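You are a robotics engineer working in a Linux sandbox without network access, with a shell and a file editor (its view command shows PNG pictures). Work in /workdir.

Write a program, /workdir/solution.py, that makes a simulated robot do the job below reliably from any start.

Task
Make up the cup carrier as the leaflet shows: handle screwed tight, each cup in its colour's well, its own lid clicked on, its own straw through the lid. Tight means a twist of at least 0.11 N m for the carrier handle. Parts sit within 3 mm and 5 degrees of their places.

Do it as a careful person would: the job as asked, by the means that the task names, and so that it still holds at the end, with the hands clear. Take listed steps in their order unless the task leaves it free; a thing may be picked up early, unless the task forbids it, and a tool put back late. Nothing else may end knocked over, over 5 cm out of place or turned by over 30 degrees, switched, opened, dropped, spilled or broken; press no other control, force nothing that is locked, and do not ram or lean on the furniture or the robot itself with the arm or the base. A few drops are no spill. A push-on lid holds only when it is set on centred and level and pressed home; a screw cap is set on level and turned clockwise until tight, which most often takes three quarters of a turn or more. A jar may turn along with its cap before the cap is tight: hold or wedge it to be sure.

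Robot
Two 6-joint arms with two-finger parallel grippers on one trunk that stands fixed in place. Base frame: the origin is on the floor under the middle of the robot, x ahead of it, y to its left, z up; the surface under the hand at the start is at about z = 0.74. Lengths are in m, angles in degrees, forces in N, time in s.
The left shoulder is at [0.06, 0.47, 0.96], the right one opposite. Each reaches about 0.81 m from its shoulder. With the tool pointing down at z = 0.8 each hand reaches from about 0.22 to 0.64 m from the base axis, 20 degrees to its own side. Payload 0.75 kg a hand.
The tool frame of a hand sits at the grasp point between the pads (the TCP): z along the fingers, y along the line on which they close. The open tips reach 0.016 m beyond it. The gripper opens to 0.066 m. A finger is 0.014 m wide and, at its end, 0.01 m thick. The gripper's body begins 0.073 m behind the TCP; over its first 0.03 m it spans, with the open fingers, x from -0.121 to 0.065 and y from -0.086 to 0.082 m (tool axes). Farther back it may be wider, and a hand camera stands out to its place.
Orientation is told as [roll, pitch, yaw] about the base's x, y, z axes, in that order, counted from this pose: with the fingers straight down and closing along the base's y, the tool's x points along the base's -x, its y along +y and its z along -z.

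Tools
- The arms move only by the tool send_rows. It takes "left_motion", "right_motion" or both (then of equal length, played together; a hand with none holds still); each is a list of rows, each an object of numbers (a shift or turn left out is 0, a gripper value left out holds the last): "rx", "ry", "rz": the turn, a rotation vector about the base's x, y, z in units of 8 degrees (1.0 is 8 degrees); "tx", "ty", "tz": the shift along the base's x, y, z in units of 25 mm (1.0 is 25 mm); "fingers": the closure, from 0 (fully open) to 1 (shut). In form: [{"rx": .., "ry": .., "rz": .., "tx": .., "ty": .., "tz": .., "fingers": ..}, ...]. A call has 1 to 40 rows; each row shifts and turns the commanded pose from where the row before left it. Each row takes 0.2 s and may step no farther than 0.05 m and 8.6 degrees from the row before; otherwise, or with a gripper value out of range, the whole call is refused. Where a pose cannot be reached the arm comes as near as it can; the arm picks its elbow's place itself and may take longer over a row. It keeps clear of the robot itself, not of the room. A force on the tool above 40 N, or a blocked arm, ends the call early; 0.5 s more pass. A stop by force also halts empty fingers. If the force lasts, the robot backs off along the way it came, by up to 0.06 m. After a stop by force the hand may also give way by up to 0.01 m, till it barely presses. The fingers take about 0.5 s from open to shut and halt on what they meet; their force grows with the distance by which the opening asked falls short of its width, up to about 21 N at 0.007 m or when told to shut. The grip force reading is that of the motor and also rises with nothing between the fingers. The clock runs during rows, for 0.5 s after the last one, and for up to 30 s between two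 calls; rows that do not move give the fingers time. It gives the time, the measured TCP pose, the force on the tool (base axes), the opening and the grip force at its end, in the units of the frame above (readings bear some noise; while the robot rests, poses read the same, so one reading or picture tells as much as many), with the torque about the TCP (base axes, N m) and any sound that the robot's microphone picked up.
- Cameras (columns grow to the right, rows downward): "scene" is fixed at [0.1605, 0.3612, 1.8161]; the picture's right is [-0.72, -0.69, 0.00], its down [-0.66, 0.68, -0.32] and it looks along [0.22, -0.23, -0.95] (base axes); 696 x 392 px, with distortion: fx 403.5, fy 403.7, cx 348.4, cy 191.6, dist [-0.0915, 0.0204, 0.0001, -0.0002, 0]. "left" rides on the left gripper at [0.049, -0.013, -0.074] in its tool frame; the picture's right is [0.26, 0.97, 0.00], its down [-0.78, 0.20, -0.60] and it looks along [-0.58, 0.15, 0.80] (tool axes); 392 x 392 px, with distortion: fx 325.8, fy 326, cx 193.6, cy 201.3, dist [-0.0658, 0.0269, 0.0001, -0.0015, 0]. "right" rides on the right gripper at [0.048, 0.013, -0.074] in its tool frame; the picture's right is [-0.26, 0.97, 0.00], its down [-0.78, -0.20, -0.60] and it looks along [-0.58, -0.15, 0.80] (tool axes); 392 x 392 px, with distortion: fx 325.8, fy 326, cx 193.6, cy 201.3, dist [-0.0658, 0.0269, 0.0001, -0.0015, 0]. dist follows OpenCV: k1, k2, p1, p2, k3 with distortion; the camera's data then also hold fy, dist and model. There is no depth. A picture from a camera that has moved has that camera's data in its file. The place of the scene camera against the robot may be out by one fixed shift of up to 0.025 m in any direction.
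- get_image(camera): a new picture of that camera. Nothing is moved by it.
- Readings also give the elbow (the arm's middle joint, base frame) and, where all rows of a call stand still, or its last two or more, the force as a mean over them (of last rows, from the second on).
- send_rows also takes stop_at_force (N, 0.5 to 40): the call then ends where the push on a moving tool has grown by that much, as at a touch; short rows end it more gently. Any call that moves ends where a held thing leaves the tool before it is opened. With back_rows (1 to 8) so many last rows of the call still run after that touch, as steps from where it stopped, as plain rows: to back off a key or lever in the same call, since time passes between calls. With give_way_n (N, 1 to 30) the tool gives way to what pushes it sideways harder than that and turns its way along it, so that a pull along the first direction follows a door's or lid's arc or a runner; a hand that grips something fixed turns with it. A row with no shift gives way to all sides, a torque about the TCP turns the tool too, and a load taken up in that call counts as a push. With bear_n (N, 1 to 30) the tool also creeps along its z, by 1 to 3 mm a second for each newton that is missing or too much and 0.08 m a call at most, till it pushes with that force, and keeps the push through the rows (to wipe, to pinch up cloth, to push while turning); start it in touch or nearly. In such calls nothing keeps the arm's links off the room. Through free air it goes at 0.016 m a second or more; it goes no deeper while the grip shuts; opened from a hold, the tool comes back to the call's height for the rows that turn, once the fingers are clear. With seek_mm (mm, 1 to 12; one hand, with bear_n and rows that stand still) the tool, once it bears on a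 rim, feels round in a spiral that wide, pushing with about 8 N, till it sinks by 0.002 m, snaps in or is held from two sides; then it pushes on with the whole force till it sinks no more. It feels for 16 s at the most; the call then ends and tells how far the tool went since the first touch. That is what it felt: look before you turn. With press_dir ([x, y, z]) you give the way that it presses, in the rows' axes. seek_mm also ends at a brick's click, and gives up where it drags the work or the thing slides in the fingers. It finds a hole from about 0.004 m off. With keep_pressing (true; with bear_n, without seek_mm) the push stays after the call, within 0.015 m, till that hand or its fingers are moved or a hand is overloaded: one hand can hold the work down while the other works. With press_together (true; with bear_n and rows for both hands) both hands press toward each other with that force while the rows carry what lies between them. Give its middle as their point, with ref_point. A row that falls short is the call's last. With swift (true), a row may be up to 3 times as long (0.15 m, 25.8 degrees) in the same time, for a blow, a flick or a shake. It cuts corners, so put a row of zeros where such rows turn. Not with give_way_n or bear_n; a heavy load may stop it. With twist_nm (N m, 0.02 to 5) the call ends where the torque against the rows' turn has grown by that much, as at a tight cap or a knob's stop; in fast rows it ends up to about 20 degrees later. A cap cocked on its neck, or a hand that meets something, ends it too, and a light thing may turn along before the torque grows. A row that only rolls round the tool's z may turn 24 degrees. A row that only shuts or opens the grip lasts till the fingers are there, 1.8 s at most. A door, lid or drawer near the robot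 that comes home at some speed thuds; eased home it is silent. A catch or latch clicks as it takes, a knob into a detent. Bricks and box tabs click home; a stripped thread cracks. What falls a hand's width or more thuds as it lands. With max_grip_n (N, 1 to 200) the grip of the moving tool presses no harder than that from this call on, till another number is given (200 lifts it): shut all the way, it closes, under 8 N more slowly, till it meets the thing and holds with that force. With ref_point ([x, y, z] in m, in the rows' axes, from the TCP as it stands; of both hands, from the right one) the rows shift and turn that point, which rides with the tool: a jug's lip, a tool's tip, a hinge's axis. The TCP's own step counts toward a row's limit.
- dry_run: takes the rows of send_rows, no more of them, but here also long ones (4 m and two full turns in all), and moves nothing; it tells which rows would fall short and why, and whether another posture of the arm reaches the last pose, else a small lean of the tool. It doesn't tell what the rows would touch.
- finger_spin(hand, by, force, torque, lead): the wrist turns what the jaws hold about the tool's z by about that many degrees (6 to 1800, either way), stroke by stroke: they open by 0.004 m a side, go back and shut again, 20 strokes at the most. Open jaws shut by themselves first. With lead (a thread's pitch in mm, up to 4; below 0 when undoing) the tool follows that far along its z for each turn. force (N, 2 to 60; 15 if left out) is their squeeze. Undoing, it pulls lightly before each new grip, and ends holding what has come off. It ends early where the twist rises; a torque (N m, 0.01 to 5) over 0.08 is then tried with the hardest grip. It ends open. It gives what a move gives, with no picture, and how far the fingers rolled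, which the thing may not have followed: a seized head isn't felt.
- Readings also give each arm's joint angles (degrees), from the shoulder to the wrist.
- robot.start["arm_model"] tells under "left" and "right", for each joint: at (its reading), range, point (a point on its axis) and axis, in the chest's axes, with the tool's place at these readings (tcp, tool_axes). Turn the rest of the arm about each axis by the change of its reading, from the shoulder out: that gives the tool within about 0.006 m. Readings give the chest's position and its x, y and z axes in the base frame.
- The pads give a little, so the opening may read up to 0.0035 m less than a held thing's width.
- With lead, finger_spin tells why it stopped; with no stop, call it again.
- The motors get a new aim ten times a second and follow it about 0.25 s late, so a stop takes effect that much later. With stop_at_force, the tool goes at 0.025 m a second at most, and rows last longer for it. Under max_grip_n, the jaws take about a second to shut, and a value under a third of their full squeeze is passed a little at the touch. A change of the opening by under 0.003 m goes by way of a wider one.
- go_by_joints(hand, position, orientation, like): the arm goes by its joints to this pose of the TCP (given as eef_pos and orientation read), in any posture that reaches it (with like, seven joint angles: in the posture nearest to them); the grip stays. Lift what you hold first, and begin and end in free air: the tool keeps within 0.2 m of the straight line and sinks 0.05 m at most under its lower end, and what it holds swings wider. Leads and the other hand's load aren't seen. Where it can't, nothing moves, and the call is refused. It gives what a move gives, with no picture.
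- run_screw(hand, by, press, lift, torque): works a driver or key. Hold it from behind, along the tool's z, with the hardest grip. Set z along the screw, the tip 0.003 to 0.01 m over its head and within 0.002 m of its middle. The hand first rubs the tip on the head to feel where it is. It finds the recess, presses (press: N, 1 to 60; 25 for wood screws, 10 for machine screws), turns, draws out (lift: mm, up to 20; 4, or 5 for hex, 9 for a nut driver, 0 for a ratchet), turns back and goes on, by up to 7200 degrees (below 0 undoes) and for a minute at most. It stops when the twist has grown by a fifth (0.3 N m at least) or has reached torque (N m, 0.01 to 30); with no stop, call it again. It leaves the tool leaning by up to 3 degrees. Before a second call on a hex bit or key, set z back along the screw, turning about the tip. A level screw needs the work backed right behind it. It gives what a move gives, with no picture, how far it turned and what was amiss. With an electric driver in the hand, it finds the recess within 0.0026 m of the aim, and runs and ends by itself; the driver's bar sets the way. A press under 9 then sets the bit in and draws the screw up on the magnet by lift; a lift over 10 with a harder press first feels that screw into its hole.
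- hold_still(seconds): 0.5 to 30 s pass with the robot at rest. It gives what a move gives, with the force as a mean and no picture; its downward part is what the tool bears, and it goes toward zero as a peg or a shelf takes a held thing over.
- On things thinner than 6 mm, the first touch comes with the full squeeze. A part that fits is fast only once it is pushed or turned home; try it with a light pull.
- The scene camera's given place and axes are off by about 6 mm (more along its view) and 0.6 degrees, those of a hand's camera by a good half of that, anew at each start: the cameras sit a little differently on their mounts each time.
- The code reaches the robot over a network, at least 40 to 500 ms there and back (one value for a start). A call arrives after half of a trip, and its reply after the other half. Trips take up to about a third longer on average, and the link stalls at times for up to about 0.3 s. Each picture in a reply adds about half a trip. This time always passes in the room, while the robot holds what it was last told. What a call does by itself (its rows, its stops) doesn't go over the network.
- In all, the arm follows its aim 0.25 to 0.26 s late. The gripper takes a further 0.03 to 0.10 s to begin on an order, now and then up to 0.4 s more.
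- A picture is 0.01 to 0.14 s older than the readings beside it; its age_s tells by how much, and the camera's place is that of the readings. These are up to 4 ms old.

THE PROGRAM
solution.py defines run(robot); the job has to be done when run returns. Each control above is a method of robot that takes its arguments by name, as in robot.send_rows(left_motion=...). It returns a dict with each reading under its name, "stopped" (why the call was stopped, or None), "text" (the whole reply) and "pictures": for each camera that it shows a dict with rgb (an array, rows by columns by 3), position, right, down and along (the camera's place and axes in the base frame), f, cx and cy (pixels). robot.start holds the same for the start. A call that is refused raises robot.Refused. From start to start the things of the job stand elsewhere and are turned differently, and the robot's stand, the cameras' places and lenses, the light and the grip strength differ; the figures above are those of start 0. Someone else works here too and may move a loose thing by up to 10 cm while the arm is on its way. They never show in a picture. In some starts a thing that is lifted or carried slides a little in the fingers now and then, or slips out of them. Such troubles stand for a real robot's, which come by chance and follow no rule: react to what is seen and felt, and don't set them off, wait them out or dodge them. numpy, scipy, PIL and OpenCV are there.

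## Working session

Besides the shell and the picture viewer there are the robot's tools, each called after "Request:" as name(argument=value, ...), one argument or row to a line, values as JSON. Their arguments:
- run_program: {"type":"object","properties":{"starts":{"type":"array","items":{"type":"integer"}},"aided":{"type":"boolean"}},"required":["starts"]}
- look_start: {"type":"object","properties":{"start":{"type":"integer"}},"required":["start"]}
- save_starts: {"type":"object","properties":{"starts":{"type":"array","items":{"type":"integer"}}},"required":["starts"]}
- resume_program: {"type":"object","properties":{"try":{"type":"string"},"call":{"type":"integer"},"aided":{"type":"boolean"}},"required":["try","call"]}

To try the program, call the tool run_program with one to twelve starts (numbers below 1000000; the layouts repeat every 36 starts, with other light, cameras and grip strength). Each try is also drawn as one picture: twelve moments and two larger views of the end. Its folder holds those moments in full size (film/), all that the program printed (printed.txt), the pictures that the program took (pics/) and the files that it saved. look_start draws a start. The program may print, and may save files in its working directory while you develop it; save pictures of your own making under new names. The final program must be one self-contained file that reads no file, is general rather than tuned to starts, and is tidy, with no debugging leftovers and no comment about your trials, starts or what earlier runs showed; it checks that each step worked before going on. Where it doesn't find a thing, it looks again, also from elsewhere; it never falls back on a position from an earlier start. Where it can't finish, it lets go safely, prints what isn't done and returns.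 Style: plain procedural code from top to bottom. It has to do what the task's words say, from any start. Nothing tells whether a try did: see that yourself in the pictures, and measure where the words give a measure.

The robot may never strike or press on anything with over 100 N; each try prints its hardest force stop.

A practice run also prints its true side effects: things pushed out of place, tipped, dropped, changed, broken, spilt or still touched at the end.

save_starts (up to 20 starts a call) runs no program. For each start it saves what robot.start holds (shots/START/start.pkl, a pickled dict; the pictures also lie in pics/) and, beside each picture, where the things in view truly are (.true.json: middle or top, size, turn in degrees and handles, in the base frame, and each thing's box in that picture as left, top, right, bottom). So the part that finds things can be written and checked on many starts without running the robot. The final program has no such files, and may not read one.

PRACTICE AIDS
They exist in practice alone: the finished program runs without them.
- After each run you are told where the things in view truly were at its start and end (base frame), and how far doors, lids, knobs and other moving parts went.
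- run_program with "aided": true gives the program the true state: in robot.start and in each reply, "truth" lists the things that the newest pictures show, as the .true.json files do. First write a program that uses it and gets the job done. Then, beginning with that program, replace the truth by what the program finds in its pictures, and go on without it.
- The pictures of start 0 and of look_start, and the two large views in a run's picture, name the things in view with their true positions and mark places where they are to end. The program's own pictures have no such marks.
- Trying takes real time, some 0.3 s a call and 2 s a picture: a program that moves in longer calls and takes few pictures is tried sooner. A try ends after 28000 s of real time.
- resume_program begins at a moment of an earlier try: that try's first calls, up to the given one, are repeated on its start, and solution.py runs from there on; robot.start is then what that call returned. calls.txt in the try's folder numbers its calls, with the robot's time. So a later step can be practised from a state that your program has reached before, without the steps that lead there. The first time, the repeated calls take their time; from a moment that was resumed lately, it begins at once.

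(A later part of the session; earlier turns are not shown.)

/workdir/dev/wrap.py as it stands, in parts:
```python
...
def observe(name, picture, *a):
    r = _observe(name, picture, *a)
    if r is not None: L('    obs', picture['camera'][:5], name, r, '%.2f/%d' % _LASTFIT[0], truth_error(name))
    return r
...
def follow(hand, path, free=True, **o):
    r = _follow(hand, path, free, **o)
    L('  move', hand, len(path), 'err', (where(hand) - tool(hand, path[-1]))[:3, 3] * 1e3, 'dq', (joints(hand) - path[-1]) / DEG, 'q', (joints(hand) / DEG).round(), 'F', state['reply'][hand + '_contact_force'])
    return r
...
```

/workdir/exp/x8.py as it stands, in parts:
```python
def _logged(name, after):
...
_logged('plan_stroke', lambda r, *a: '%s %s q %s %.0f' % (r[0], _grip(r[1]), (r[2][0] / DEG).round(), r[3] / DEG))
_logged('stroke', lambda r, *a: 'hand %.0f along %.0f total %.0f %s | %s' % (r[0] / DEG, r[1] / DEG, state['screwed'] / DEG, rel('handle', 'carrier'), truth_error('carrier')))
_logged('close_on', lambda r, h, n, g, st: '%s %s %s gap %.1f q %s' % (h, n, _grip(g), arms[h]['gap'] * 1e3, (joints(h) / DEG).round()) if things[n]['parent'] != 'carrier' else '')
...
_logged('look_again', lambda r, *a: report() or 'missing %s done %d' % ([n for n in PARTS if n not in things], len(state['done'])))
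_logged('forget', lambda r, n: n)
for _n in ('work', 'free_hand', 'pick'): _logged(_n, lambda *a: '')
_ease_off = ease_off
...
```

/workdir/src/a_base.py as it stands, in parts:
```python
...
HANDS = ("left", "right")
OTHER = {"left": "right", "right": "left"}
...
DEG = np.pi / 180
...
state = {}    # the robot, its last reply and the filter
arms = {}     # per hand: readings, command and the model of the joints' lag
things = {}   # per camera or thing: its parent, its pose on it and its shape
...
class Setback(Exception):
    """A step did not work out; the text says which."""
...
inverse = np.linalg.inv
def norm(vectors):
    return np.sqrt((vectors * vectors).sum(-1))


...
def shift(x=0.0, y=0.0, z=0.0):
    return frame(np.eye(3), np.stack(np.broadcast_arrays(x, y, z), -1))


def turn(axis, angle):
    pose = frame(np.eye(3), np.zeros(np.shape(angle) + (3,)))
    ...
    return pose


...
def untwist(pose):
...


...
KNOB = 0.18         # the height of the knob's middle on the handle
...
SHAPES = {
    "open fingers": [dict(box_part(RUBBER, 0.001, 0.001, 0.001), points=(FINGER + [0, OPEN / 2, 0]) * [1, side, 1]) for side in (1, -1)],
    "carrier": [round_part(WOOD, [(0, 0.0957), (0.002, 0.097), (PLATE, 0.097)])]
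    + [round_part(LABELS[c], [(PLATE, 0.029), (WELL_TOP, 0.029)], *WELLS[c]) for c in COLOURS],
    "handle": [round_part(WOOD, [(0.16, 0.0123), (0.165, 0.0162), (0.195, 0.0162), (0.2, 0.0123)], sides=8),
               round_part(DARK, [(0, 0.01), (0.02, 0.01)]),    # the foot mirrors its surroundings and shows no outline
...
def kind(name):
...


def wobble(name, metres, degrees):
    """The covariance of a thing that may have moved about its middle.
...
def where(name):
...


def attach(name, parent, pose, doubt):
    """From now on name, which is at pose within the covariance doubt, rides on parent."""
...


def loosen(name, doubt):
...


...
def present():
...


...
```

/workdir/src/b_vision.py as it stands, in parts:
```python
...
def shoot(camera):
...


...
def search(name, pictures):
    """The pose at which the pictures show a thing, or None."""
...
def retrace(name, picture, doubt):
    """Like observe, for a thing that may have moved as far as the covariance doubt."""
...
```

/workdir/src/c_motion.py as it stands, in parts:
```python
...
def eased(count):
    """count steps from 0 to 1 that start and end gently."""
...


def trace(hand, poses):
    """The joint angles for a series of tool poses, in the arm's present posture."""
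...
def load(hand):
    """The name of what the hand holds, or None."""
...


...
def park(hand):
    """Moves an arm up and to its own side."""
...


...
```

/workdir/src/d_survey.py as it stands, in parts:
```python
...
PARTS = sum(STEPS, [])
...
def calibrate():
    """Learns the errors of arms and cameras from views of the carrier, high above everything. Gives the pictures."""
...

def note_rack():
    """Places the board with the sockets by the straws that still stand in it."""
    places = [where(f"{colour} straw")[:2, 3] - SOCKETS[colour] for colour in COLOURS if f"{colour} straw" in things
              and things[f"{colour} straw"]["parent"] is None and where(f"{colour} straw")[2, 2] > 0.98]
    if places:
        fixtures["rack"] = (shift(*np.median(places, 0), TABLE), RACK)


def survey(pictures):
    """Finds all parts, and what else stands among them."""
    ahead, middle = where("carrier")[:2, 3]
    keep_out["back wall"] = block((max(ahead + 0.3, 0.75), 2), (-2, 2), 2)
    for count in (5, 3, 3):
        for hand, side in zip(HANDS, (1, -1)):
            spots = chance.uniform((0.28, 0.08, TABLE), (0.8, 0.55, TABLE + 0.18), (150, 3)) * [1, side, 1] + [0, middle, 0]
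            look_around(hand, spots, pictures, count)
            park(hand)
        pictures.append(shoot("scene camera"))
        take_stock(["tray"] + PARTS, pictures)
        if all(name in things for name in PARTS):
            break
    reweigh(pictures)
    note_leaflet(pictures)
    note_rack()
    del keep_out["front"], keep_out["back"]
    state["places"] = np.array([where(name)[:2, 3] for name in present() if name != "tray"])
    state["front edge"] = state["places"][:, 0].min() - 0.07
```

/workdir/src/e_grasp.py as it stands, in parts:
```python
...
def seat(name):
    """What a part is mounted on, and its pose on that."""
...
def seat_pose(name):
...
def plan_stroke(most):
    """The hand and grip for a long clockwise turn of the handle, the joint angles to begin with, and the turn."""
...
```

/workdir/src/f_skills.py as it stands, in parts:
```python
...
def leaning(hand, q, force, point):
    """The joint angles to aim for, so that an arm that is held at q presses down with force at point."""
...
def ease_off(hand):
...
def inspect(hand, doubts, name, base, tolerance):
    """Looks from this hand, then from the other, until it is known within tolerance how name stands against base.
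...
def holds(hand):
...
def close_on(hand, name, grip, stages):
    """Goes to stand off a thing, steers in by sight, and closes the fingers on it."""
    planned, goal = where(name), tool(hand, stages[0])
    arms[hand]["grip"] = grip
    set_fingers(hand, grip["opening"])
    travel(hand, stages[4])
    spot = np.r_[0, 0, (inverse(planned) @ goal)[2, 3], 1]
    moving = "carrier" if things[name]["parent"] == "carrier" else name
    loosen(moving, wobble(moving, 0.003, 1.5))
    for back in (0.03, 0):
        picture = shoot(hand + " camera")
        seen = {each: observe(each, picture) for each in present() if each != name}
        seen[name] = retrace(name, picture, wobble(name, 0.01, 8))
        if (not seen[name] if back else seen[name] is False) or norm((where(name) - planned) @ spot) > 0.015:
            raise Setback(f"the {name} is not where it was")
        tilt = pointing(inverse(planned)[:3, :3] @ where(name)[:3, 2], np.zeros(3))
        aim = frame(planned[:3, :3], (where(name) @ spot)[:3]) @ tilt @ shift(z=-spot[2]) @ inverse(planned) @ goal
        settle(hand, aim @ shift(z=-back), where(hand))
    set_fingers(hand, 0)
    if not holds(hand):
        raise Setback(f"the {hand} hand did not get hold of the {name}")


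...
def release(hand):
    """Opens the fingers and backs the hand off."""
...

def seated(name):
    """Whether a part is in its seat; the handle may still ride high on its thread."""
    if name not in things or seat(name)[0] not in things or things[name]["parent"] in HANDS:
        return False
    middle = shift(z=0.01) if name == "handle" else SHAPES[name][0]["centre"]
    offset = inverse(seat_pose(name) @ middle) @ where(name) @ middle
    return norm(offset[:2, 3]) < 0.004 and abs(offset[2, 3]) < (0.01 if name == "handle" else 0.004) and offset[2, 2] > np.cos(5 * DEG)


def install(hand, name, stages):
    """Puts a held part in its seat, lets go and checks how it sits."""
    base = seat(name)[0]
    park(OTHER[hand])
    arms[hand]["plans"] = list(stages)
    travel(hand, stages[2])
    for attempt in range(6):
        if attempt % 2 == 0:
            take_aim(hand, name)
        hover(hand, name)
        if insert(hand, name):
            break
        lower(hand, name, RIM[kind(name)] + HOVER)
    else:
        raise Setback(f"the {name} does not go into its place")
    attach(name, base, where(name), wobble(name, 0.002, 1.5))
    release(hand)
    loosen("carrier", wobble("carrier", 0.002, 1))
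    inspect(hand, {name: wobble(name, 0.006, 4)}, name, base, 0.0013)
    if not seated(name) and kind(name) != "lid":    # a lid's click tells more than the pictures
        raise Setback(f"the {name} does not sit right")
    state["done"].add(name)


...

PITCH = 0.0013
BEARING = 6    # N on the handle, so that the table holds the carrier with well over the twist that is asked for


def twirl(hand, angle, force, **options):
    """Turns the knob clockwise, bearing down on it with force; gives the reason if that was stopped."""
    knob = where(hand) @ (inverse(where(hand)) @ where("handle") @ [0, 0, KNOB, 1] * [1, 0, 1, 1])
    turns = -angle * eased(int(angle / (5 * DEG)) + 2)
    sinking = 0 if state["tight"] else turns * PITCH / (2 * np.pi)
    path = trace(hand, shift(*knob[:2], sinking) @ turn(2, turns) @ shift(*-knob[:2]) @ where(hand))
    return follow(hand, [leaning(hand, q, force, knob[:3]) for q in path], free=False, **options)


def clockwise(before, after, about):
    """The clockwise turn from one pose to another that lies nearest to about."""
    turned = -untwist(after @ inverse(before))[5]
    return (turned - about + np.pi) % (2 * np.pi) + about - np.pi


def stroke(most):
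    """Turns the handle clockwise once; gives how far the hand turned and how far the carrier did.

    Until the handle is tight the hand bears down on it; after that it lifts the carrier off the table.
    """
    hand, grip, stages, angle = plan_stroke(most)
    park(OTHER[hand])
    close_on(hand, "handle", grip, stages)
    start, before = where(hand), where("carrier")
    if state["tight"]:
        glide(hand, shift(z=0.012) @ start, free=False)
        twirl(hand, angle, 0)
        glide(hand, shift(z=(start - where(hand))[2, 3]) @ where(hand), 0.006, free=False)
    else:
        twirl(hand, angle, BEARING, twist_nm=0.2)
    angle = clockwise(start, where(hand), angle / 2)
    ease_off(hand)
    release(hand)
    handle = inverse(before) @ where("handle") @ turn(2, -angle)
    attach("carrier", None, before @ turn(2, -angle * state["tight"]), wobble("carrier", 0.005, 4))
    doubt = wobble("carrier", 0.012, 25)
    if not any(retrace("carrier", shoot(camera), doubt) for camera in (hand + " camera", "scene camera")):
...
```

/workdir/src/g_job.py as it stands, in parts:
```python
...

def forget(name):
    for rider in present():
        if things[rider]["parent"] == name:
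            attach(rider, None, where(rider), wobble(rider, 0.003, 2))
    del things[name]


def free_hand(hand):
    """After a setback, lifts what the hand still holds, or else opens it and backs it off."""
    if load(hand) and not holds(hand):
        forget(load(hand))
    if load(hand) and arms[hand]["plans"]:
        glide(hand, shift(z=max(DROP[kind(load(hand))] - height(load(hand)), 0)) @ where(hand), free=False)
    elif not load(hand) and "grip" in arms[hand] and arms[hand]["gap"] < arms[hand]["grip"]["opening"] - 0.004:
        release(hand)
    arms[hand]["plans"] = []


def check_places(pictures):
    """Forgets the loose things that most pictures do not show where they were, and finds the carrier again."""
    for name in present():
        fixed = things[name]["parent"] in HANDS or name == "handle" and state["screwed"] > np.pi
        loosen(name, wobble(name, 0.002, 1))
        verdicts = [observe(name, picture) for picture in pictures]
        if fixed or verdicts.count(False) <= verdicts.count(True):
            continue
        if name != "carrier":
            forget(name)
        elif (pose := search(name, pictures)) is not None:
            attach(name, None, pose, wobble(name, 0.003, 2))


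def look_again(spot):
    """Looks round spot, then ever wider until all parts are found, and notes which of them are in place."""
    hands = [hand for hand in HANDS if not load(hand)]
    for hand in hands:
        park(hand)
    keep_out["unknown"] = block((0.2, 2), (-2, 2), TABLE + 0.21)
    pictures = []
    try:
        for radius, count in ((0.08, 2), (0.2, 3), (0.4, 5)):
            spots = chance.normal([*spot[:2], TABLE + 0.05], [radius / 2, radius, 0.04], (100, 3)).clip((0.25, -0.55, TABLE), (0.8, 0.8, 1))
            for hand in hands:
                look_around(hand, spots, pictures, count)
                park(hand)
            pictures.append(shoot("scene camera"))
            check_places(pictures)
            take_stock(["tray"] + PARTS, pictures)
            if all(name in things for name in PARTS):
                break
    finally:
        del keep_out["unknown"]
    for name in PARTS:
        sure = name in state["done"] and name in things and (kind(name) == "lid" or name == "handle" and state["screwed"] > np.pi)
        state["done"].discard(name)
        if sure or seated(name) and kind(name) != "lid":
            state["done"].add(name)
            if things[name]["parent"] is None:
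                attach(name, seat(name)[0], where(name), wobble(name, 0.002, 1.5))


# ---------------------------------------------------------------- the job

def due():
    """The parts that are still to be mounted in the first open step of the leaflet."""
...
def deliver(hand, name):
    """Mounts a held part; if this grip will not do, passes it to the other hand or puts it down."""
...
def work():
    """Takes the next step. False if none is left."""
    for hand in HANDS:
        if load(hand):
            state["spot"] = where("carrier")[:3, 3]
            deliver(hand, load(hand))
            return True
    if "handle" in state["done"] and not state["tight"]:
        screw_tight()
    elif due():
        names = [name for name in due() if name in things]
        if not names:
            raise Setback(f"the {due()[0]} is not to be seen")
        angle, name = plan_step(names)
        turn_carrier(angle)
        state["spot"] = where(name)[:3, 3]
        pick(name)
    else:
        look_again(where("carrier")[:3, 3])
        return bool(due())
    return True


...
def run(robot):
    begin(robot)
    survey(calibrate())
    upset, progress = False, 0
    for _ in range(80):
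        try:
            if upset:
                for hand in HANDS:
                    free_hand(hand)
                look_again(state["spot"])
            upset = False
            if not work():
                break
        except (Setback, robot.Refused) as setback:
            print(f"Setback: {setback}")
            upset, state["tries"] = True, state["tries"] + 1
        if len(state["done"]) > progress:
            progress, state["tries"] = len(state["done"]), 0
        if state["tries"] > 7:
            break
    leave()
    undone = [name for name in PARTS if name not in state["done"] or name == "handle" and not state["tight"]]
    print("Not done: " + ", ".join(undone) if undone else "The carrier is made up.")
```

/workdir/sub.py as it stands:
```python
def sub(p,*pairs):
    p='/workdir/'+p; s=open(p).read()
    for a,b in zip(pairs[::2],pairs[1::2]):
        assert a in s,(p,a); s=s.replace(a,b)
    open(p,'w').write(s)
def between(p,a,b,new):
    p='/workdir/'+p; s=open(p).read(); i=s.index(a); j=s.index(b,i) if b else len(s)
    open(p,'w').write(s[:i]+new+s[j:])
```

View /workdir/v/a.png

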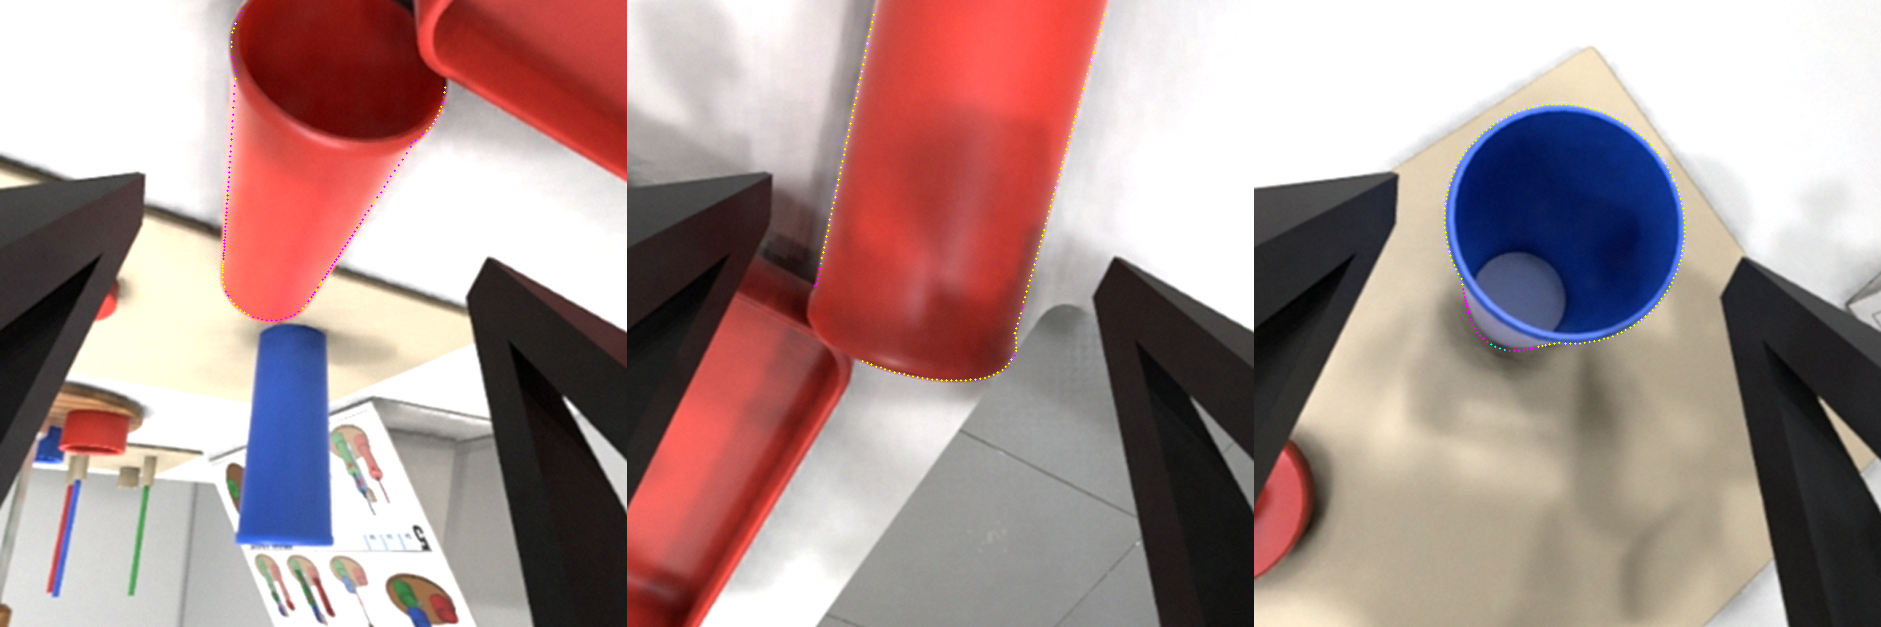

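```bash
cd /workdir; python3 - <<'E'
from sub import *
p='src/f_skills.py'
sub(p,'''        if (not seen[name] if back else seen[name] is False) or norm((where(name) - planned) @ spot) > 0.015:
''','''        if seen[name] is False or back and not (seen[name] or seen[moving]) or norm((where(name) - planned) @ spot) > 0.015:
''','''    attach(name, base, where(name), wobble(name, 0.002, 1.5))
    release(hand)
    loosen("carrier", wobble("carrier", 0.002, 1))
    inspect(hand, {name: wobble(name, 0.006, 4)}, name, base, 0.0013)
    if not seated(name) and kind(name) != "lid":    # a lid's click tells more than the pictures
        raise Setback(f"the {name} does not sit right")
    state["done"].add(name)
''','''    attach(name, base, where(name), wobble(name, 0.002, 1.5))
    state["done"].add(name)
    release(hand)
    loosen("carrier", wobble("carrier", 0.002, 1))
    inspect(hand, {name: wobble(name, 0.006, 4)}, name, base, 0.0013)
    if not seated(name):
        raise Setback(f"the {name} does not sit right")
''')
between(p,'def seated(name):','def install(','''def seated(name):
    """Whether a part is in its seat. The handle may still ride high on its thread; a lid must have clicked."""
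    if name not in things or seat(name)[0] not in things or things[name]["parent"] in HANDS:
        return False
    if name == "handle" and state["screwed"] > np.pi:
        return True
    if kind(name) == "lid" and name not in state["done"]:
        return False
    middle = shift(z=0.01) if name == "handle" else SHAPES[name][0]["centre"]
    offset = inverse(seat_pose(name) @ middle) @ where(name) @ middle
    aside, above, degrees = {"handle": (0.004, 0.01, 5), "lid": (0.008, 0.008, 15)}.get(kind(name), (0.004, 0.004, 5))
    return norm(offset[:2, 3]) < aside and abs(offset[2, 3]) < above and offset[2, 2] > np.cos(degrees * DEG)


''')
between(p,'PITCH = 0.0013',None,'''PITCH = 0.0013
THREAD = 1080 * DEG
BEARING = 6    # N on the handle, so that the table holds the carrier with about twice the twist that is asked for
RELIEF = 4     # N of the carrier's weight that the hand takes in order to turn it


def twirl(hand, angle, force, aside=(0, 0), twist_nm=2):
    """Turns the knob clockwise, bearing down on it with force; gives the reason if that was stopped."""
    knob = where(hand) @ (inverse(where(hand)) @ where("handle") @ [0, 0, KNOB, 1] * [1, 0, 1, 1])
    shares = eased(int(angle / (5 * DEG)) + 2)
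    way = np.r_[aside, 0 if state["tight"] else -angle * PITCH / (2 * np.pi)]
    path = trace(hand, shift(*(knob[:3] + np.outer(shares, way)).T) @ turn(2, -angle * shares) @ shift(*-knob[:3]) @ where(hand))
    return follow(hand, [leaning(hand, q, force, knob[:3]) for q in path], free=False, twist_nm=twist_nm)


def clockwise(before, after, about):
    """The clockwise turn from one pose to another that lies nearest to about."""
    turned = -untwist(after @ inverse(before))[5]
    return (turned - about + np.pi) % (2 * np.pi) + about - np.pi


def stroke(most):
    """Turns the handle clockwise once; gives how far the carrier turned along, and whether the knob pried the fingers apart."""
    hand, grip, stages, angle = plan_stroke(most)
    park(OTHER[hand])
    close_on(hand, "handle", grip, stages)
    start, before, gap = where(hand), where("carrier"), arms[hand]["gap"]
    if state["tight"]:
        twirl(hand, angle, -RELIEF, aside=(state["home"] - before[:2, 3]).clip(-0.01, 0.01))
    elif twirl(hand, angle, BEARING, twist_nm=0.2) and holds(hand):
        rest = angle - clockwise(start, where(hand), angle / 2)
        twirl(hand, np.clip(rest, 5 * DEG, 20 * DEG), BEARING)    # a stop pulls the hand back, so a plain turn comes last
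    angle, pried = clockwise(start, where(hand), angle / 2), arms[hand]["gap"] > gap + 0.0008 or not holds(hand)
    state["screwed"] += angle
    handle = inverse(before) @ where("handle") @ turn(2, -angle)
    attach("carrier", None, before @ turn(2, -angle * state["tight"]), wobble("carrier", 0.005, 4))
    ease_off(hand)
    release(hand)
    doubt = wobble("carrier", 0.012, 25)
    if not any(retrace("carrier", shoot(camera), doubt) for camera in (hand + " camera", "scene camera")):
        inspect(hand, {"carrier": wobble("carrier", 0.02, 60)}, "carrier", None, 1)
    along = clockwise(before, where("carrier"), angle / 2)
    state["screwed"] -= along
    attach("handle", "carrier", where("carrier") @ turn(2, along) @ handle, wobble("handle", 0.001, 0.5))
    return along, pried


def screw_tight():
    """Turns the handle until, stroke after stroke, it takes the carrier along or twists in the fingers."""
    resisted = 0
    for _ in range(25):
        along, pried = stroke(np.clip(THREAD + 30 * DEG - state["screwed"], 60 * DEG, 300 * DEG))
        resisted = resisted + 1 if along > 8 * DEG or pried else 0
        if resisted >= (2 if state["screwed"] > 0.8 * THREAD else 4):
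            state["tight"] = True
            return
    raise Setback("the handle does not come tight")


def turn_carrier(angle):
    for _ in range(8):
        if angle > 20 * DEG:
            angle -= stroke(angle)[0]
''')
p='src/g_job.py'
between(p,'def check_places(','def look_again(','''def check_places(pictures):
    """Finds the carrier again if it has moved, and forgets the loose things that most pictures do not show where they were."""
    gone = []
    for name in present():
        loosen(name, wobble(name, 0.002, 1))
        verdicts = [observe(name, picture) for picture in pictures]
        if verdicts.count(False) <= verdicts.count(True) or things[name]["parent"] in HANDS:
            continue
        if name != "carrier":
            gone.append(name)
        elif (pose := search(name, pictures)) is not None:
            attach(name, None, pose, wobble(name, 0.003, 2))
    for name in reversed(gone):
        if all(things[other]["parent"] != name for other in present()) and not (name == "handle" and state["screwed"] > np.pi):
            del things[name]


''')
between(p,'def forget(','def free_hand(','')
sub(p,'forget(load(hand))','del things[load(hand)]')
between(p,'''    for name in PARTS:
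        sure =''','''

# ---------------------------------------------------------------- the job''','''    note_rack()
    state["done"] = {name for name in PARTS if seated(name)}
    for name in PARTS:
        parent = seat(name)[0] if name in state["done"] else None
        if name in things and things[name]["parent"] not in (parent, *HANDS):
            attach(name, parent, where(name), wobble(name, 0.002, 1.5))
''')
sub(p,'''    """Takes the next step. False if none is left."""
    for hand in HANDS:
        if load(hand):
            state["spot"] = where("carrier")[:3, 3]
            deliver(hand, load(hand))
''','''    """Takes the next step. False if none is left."""
    state["spot"] = where("carrier")[:3, 3]
    for hand in HANDS:
        if load(hand):
            deliver(hand, load(hand))
''','''        look_again(where("carrier")[:3, 3])
''','''        look_again(state["spot"])
''','''    survey(calibrate())
    upset, progress = False, 0
    for _ in range(80):
        try:
            if upset:
''','''    upset, progress = False, 0
    for _ in range(80):
        try:
            if "places" not in state:
                survey(calibrate())
            elif upset:
''')
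sub('src/d_survey.py','''    state["places"] = np''','''    state["home"] = where("carrier")[:2, 3]
    state["places"] = np''')
sub('exp/x8.py',"""'hand %.0f along %.0f total %.0f %s | %s' % (r[0] / DEG, r[1] / DEG, state['screwed'] / DEG,""","""'along %.0f pried %d total %.0f %s | %s' % (r[0] / DEG, r[1], state['screwed'] / DEG,""","_logged('forget', lambda r, n: n)\n","")
E
grep -n "forget" src/*.py; python3 build.py dev/wrap.py exp/x8.py; python3 -c "import solution"
```

```text
src/g_job.py:17:    """Finds the carrier again if it has moved, and forgets the loose things that most pictures do not show where they were."""
```

Request:
run_program(
  starts=[62,20],
  aided=true,
)

```text
start 62: the program ran to its end; ended at 1308 s after 535 calls; force stops 0; side effects: none; picture: runs/025_start62/film.png
truly, at the start (base frame, m): cup carrier middle [0.365, 0.119, 0.763], turned -78.0 degrees; juice cup middle [0.479, 0.347, 0.807], turned -167.0 degrees; cup straw middle [0.435, -0.13, 0.835], turned -90.0 degrees; juice cup middle [0.496, 0.539, 0.807], turned 141.0 degrees; cup straw middle [0.525, -0.065, 0.835], turned -90.0 degrees; juice cup middle [0.387, 0.51, 0.807], turned 161.0 degrees; cup straw middle [0.435, -0.06, 0.835], turned -90.0 degrees; carrier handle middle [0.423, -0.169, 0.848], turned -59.0 degrees; cup lid middle [0.307, 0.309, 0.759], turned 132.0 degrees; cup lid middle [0.3, -0.101, 0.759], turned -122.0 degrees; cup lid middle [0.362, -0.271, 0.756], turned -40.0 degrees; lid board middle [0.425, -0.135, 0.764], turned -90.0 degrees
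truly, at the end (base frame, m): cup carrier middle [0.372, 0.122, 0.763], turned -163.0 degrees; juice cup middle [0.415, 0.168, 0.813], turned -123.0 degrees; cup straw middle [0.416, 0.167, 0.846], turned -158.0 degrees; juice cup middle [0.312, 0.135, 0.813], turned -169.0 degrees; cup straw middle [0.312, 0.134, 0.845], turned -45.0 degrees; juice cup middle [0.391, 0.062, 0.813], turned 122.0 degrees; cup straw middle [0.392, 0.061, 0.846], turned -51.0 degrees; carrier handle middle [0.372, 0.122, 0.854], turned 175.0 degrees; cup lid middle [0.415, 0.168, 0.876], turned 174.0 degrees; cup lid middle [0.312, 0.135, 0.876], turned 131.0 degrees; cup lid middle [0.391, 0.062, 0.876], turned 128.0 degrees; cup board middle [0.412, 0.412, 0.744], turned -83.0 degrees
The carrier is made up.

start 20: the program ran to its end; ended at 1995 s after 730 calls; force stops 0; side effects: none; picture: runs/025_start20/film.png
truly, at the start (base frame, m): cup carrier middle [0.483, 0.096, 0.763], turned -79.0 degrees; juice cup middle [0.479, 0.436, 0.807], turned -117.0 degrees; cup straw middle [0.488, -0.175, 0.835], turned -92.0 degrees; juice cup middle [0.697, 0.362, 0.799], turned 128.0 degrees; cup straw middle [0.58, -0.113, 0.835], turned -92.0 degrees; juice cup middle [0.509, 0.33, 0.807], turned -163.0 degrees; cup straw middle [0.491, -0.105, 0.835], turned -92.0 degrees; carrier handle middle [0.518, -0.237, 0.848], turned 35.0 degrees; cup lid middle [0.389, 0.268, 0.759], turned 70.0 degrees; cup lid middle [0.346, -0.116, 0.759], turned -115.0 degrees; cup lid middle [0.577, -0.334, 0.751], turned 3.0 degrees; lid board middle [0.478, -0.18, 0.764], turned -92.0 degrees; cup board middle [0.473, 0.353, 0.744], turned -90.0 degrees
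truly, at the end (base frame, m): cup carrier middle [0.49, 0.101, 0.763], turned -62.0 degrees; juice cup middle [0.437, 0.134, 0.813], turned 123.0 degrees; cup straw middle [0.441, 0.136, 0.845], turned 3.0 degrees; juice cup middle [0.488, 0.038, 0.813], turned -109.0 degrees; cup straw middle [0.488, 0.038, 0.845], turned -142.0 degrees; juice cup middle [0.545, 0.131, 0.813], turned 95.0 degrees; cup straw middle [0.544, 0.132, 0.846], turned 86.0 degrees; carrier handle middle [0.49, 0.101, 0.854], turned 170.0 degrees; cup lid middle [0.437, 0.134, 0.876], turned -8.0 degrees; cup lid middle [0.488, 0.038, 0.876], turned 40.0 degrees; cup lid middle [0.545, 0.131, 0.876], turned -140.0 degrees; cup board middle [0.473, 0.353, 0.744], turned -90.0 degrees
Setback: the red cup is not where it was
Setback: the red cup is not where it was
Setback: the red cup is not where it was
Setback: the red cup does not sit right
Setback: the red cup is not where it was
Setback: the red cup is not where it was
Setback: the red cup is not where it was
Setback: the red cup is not where it was
Not done: red cup, green cup, red lid, green lid, red straw
```

View /workdir/runs/025_start62/film.png

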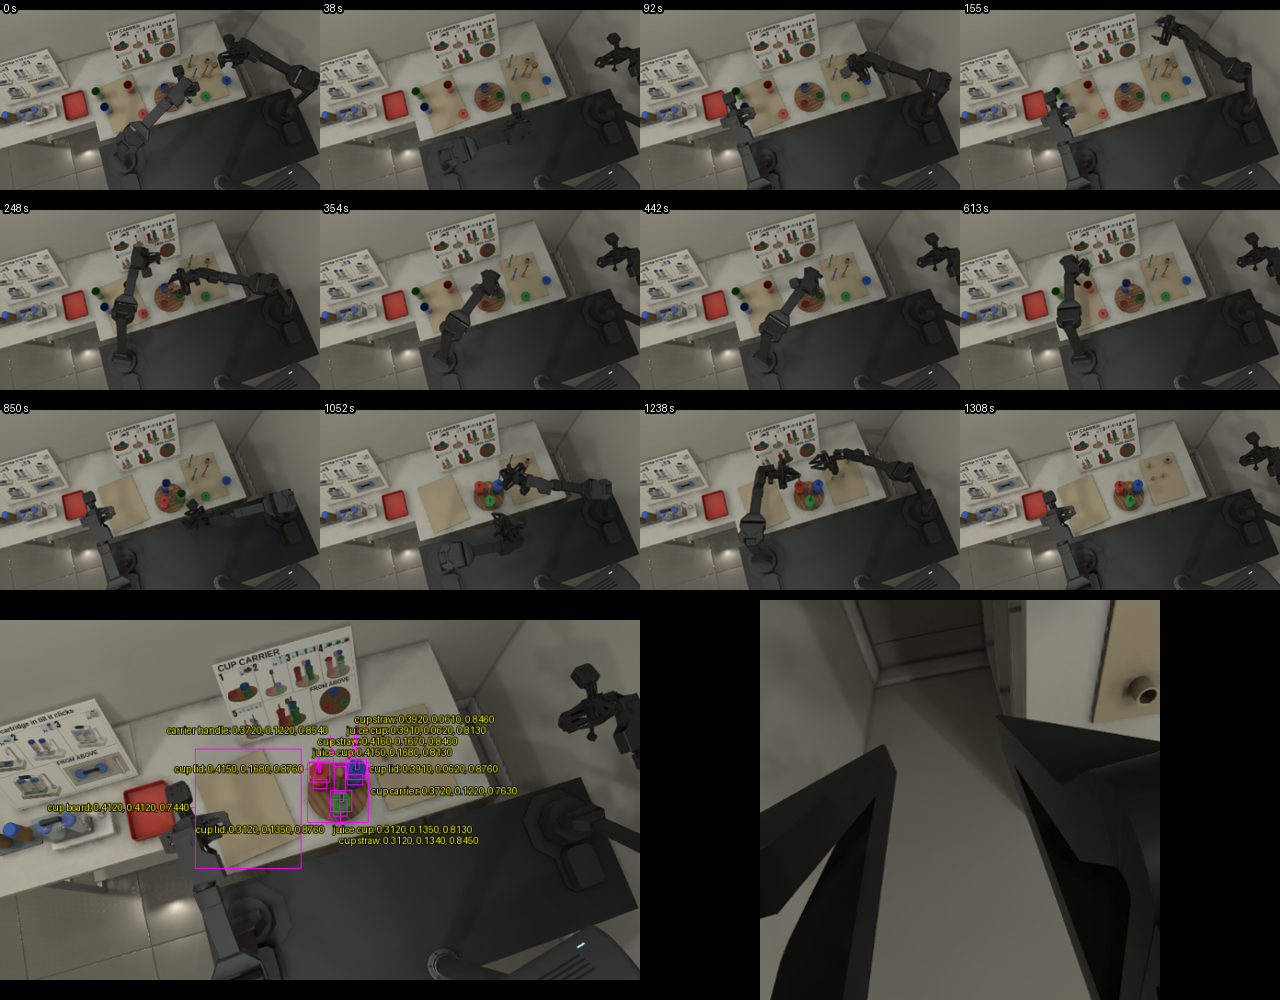

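```bash
cd /workdir; grep "==\|HEARD\|STOP\|ARMPRESS" runs/025_start62/log.txt | grep -v plan_stroke | cut -c1-150
```

```text
[58 180s] == survey missing []
[58 181s] == plan_step 0 handle
[65 207s] == close_on right handle h181 t-45 gap 31.0 q [22. 25. 91. 47. 73. 70.]
[76 243s] == hover handle in carrier: [ 0.2  0.8 35.5] tilt 1.0 q [ 56.  39.  62.  32.  42. 133.]
[77 246s] == lower 5.5: 6.5 handle in carrier: [-1.1  1.4 20. ] tilt 0.1
[79 248s] == press 6.4 handle in carrier: [ 0.4  1.6 19.9] tilt 0.3
[86 260s] == install DONE handle in carrier: [ 0.5  0.1 21. ] tilt 0.4 | [368.6 118.1 861. ] err [ 3.6 -0.9  3. ] tilt 0.5/0 yaw -85.0 age 0
[104 305s] == stroke along -2 pried 0 total 272 handle in carrier: [ 2.1 -0.5 19.7] tilt 0.5 | [367.4 115.3 763. ] err [ 4.4 -1.7 -0. ] tilt 0.4/0 yaw
[115 327s] STOP stopped in row 10 (left hand): the torque grew by the amount asked; the commanded pose is now the measured one
[120 335s] == stroke along -0 pried 0 total 330 handle in carrier: [ 1.5 -0.4 17.1] tilt 0.5 | [367.1 116.  762.7] err [ 5.1 -1.  -0.3] tilt 0.2/0 yaw
[136 380s] == stroke along -0 pried 0 total 630 handle in carrier: [ 0.6  0.1 17. ] tilt 0.1 | [366.2 115.5 762.8] err [ 5.2 -2.5 -0.2] tilt 0.3/0 yaw
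[145 400s] STOP stopped in row 9 (left hand): the torque grew by the amount asked; the commanded pose is now the measured one
[150 411s] == stroke along 0 pried 0 total 681 handle in carrier: [ 0.1  0.2 15.8] tilt 0.2 | [365.3 115.9 762.8] err [ 4.3 -2.1 -0.2] tilt 0.3/0 yaw 
[160 427s] STOP stopped in row 4 (left hand): the torque grew by the amount asked; the commanded pose is now the measured one
[165 436s] == stroke along -0 pried 0 total 706 handle in carrier: [ 0.3 -0.  15.3] tilt 0.2 | [364.6 115.8 763.1] err [ 3.6 -1.2  0.1] tilt 0.3/0 yaw
[179 475s] == stroke along 0 pried 0 total 991 handle in carrier: [-0.7  0.2 15.5] tilt 0.4 | [366.2 115.5 763.2] err [ 5.2 -2.5  0.2] tilt 0.4/0 yaw 
[191 498s] STOP stopped in row 6 (left hand): the torque grew by the amount asked; the commanded pose is now the measured one
[196 506s] == stroke along 0 pried 0 total 1032 handle in carrier: [-0.2  0.3 14.2] tilt 0.3 | [364.7 116.4 763.1] err [ 3.7 -1.6  0.1] tilt 0.4/0 yaw
[208 526s] STOP stopped in row 16 (left hand): the torque grew by the amount asked; the commanded pose is now the measured one
[213 533s] == stroke along -0 pried 1 total 1104 handle in carrier: [-0.3  0.2 13.8] tilt 0.3 | [366.1 116.2 762.9] err [ 5.1 -1.8 -0.1] tilt 0.3/0 ya
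[222 550s] STOP stopped in row 14 (left hand): the held thing left the tool; the commanded pose is now the measured one
[226 555s] == stroke along 7 pried 1 total 1151 handle in carrier: [ 1.1  2.7 11.8] tilt 0.7 | [362.3 116.  762.5] err [ 1.3 -2.  -0.5] tilt 0.3/0 yaw
[226 557s] == plan_step 0 blue cup
[234 572s] == close_on left blue cup h110 t-15 gap 49.9 q [  8.  18. 107.  -3.  72.  -2.]
[240 586s] == hover blue cup in carrier: [ 0.6 62.2 55. ] tilt 0.2 q [-38.  32.  74. -16.  74. -83.]
[241 590s] == lower 23.5: 22.2 blue cup in carrier: [ 1.4 60.9 35.7] tilt 0.2
[242 593s] == lower 0.0: 2.8 blue cup in carrier: [ 2.7 62.1 16.3] tilt 0.5
[250 609s] == install DONE blue cup in carrier: [ 1.6 62.9 16.2] tilt 0.3 | [424.3 122.7 815.7] err [ 4.3 -3.3  2.7] tilt 0.4/0 yaw -161.0 age 0
[250 611s] == plan_step 0 red cup
[259 628s] == close_on left red cup h110 t-15 gap 50.3 q [-11.  31.  85. -12.  74. -42.]
[265 647s] == hover red cup in carrier: [-54.2 -32.8  55.3] tilt 0.2 q [-52.   8. 112.   8.  50. 146.]
[266 652s] == lower 23.5: 31.3 red cup in carrier: [-49.4 -22.7  44.8] tilt 1.9
[267 655s] == lower 20.5: 31.1 red cup in carrier: [-48.8 -21.4  44.6] tilt 2.2
[268 657s] == lower 42.5: 40.8 red cup in carrier: [-53.4 -31.7  54.3] tilt 0.2
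[274 666s] == hover red cup in carrier: [-55.8 -33.1  55.4] tilt 0.9 q [-54.   6. 115.  14.  44. 141.]
[275 669s] == lower 23.5: 31.2 red cup in carrier: [-48.9 -24.4  44.7] tilt 1.6
[276 671s] == lower 20.5: 30.7 red cup in carrier: [-47.4 -21.7  44.2] tilt 2.2
[277 674s] == lower 42.5: 42.8 red cup in carrier: [-54.4 -32.3  56.3] tilt 0.3
[286 710s] == hover red cup in carrier: [-53.6 -31.8  55. ] tilt 0.5 q [-55.   2. 123.  27.  32. 127.]
[287 714s] == lower 23.5: 22.7 red cup in carrier: [-55.  -31.6  36.2] tilt 0.1
[288 716s] == lower 0.0: 2.7 red cup in carrier: [-53.5 -29.3  16.2] tilt 0.5
[297 732s] == install DONE red cup in carrier: [-53.2 -30.3  15.2] tilt 0.5 | [325.8 165.6 815.9] err [ 4.8 -1.4  2.9] tilt 0.2/0 yaw -44.0 age 0
[297 733s] == plan_step 0 green cup
[306 753s] == close_on left green cup h110 t-30 gap 49.9 q [ 21.  32.  86. -28.  76. -55.]
[317 786s] == hover green cup in carrier: [ 54.1 -32.   56.4] tilt 0.1 q [-67.  33.  75.  29.  78.  70.]
[318 789s] == lower 23.5: 24.7 green cup in carrier: [ 52.2 -30.9  38.2] tilt 0.4
[319 792s] == lower 0.0: 2.3 green cup in carrier: [ 51.8 -30.4  15.8] tilt 0.7
[327 804s] == install DONE green cup in carrier: [ 53.6 -30.5  13.9] tilt 0.2 | [336.2  60.1 813.8] err [ 3.2 -0.9  0.8] tilt 0.2/0 yaw -90.0 age 0
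[327 806s] == plan_step 0 red lid
[335 826s] == close_on left red lid h24 t-20 gap 19.7 q [-31.  26. 115.  -4.  58.  -6.]
[345 866s] == hover red lid in red cup: [  0.4   0.7 127.6] tilt 0.1 q [ -42.    5.  116.  -19.   44. -128.]
[346 870s] == lower 1.0: 1.5 red lid in red cup: [  0.2  -0.4 113.2] tilt 0.2
[347 874s] HEARD snap
[348 877s] == press 0.1 red lid in red cup: [ -2.7  -0.4 111.8] tilt 0.8
[355 888s] == install DONE red lid in red cup: [ -2.3  -0.5 112. ] tilt 1.3 | [323.8 167.3 878.2] err [ 3.8 -1.7  2.2] tilt 1.2/0 yaw -108.0 age 0
[355 890s] == plan_step 0 green lid
[367 913s] == close_on right green lid h24 t-30 gap 19.5 q [ 43.  32. 108.  45.  42.  69.]
[375 946s] == hover green lid in green cup: [  0.6  -0.4 126.6] tilt 0.3 q [ 56.  35.  71.  22.  52. 131.]
[376 949s] == lower 1.0: 1.4 green lid in green cup: [  0.2   0.9 113.1] tilt 0.2
[377 952s] HEARD snap
[378 954s] == press -0.8 green lid in green cup: [  3.2   2.4 110.9] tilt 2.4
[385 970s] == install DONE green lid in green cup: [  1.1   1.3 111.9] tilt 1.6 | [334.9  61.6 878.1] err [ 2.9 -0.4  2.1] tilt 1.5/0 yaw -150.0 age 0
[385 976s] == plan_step 80 blue lid
[398 1012s] == stroke along 79 pried 0 total 1151 handle in carrier: [2.3 0.9 6.4] tilt 1.0 | [375.8 120.6 761.7] err [ 3.8 -1.4 -1.3] tilt 0.4/0 yaw 
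[406 1028s] == close_on right blue lid h24 t-30 gap 20.8 q [ 32.  36.  97.   2.  70. -17.]
[414 1061s] == hover blue lid in blue cup: [ -0.3   0.2 126.9] tilt 0.2 q [  63.   42.   60.  -18.   56. -143.]
[415 1064s] HEARD snap
[415 1064s] == lower 1.0: 1.2 blue lid in blue cup: [ -1.7   0.9 112.9] tilt 0.2
[417 1068s] == press 0.2 blue lid in blue cup: [ -5.5   0.3 111.9] tilt 1.8
[424 1082s] == install DONE blue lid in blue cup: [ -3.6   1.  112.8] tilt 0.6 | [394.2  61.5 878. ] err [ 3.2 -0.5  2. ] tilt 0.9/0 yaw 128.0 age 0
[424 1084s] == plan_step 0 blue straw
[433 1101s] == close_on right blue straw h160 t-45 gap 6.6 q [ 62.  33.  82. -51.  58. -86.]
[447 1149s] == hover blue straw in blue lid: [ 0.9 -0.3 30.5] tilt 0.1 q [  66.   30.   58.  -29.   57. -138.]
[448 1151s] == lower 121.0: 121.6 blue straw in blue lid: [ 0.9  0.4 13.6] tilt 0.1
[449 1159s] == lower 0.0: 1.2 blue straw in blue lid: [   0.8   -0.2 -106.8] tilt 0.4
[457 1178s] == install DONE blue straw in blue lid: [  -0.3   -0.7 -106.7] tilt 0.4 | [393.6  60.5 847.1] err [ 1.6 -0.5  1.1] tilt 0.4/1 yaw -51.0 ag
[457 1180s] == plan_step 0 green straw
[466 1202s] == close_on right green straw h160 t45 gap 6.8 q [ 48.  33.  81. -45.  34.  64.]
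[477 1239s] == hover green straw in green lid: [ 0.7  0.5 30.4] tilt 0.1 q [69. 35. 48. -8. 53. 11.]
[478 1241s] == lower 121.0: 117.8 green straw in green lid: [-0.6  1.4  9.8] tilt 0.2
[479 1250s] == lower 0.0: 1.7 green straw in green lid: [  -0.8   -0.2 -106.3] tilt 0.1
[487 1265s] == install DONE green straw in green lid: [  -0.5   -1.4 -106.3] tilt 0.9 | [315.7 133.3 847. ] err [ 3.7 -0.7  2. ] tilt 0.2/0 yaw -45.0 
[487 1268s] == plan_step 0 red straw
[499 1294s] == close_on left red straw h160 t-60 gap 6.8 q [-65.  49.  61.  65.  28. 103.]
[512 1336s] == hover red straw in red lid: [-0.1  0.3 31.3] tilt 0.3 q [-17.  13.  94. -63.  78. -76.]
[513 1339s] == lower 121.0: 122.5 red straw in red lid: [ 0.7  1.2 14.5] tilt 0.2
[514 1346s] == lower 0.0: 1.2 red straw in red lid: [   1.2    1.  -106.8] tilt 0.2
[522 1360s] == install DONE red straw in red lid: [   1.6    0.6 -106.6] tilt 0.3 | [418.9 166.1 847.3] err [ 2.9 -0.9  1.3] tilt 1.4/1 yaw -158.0 age
[535 1399s] == look_again missing [] done 10
```

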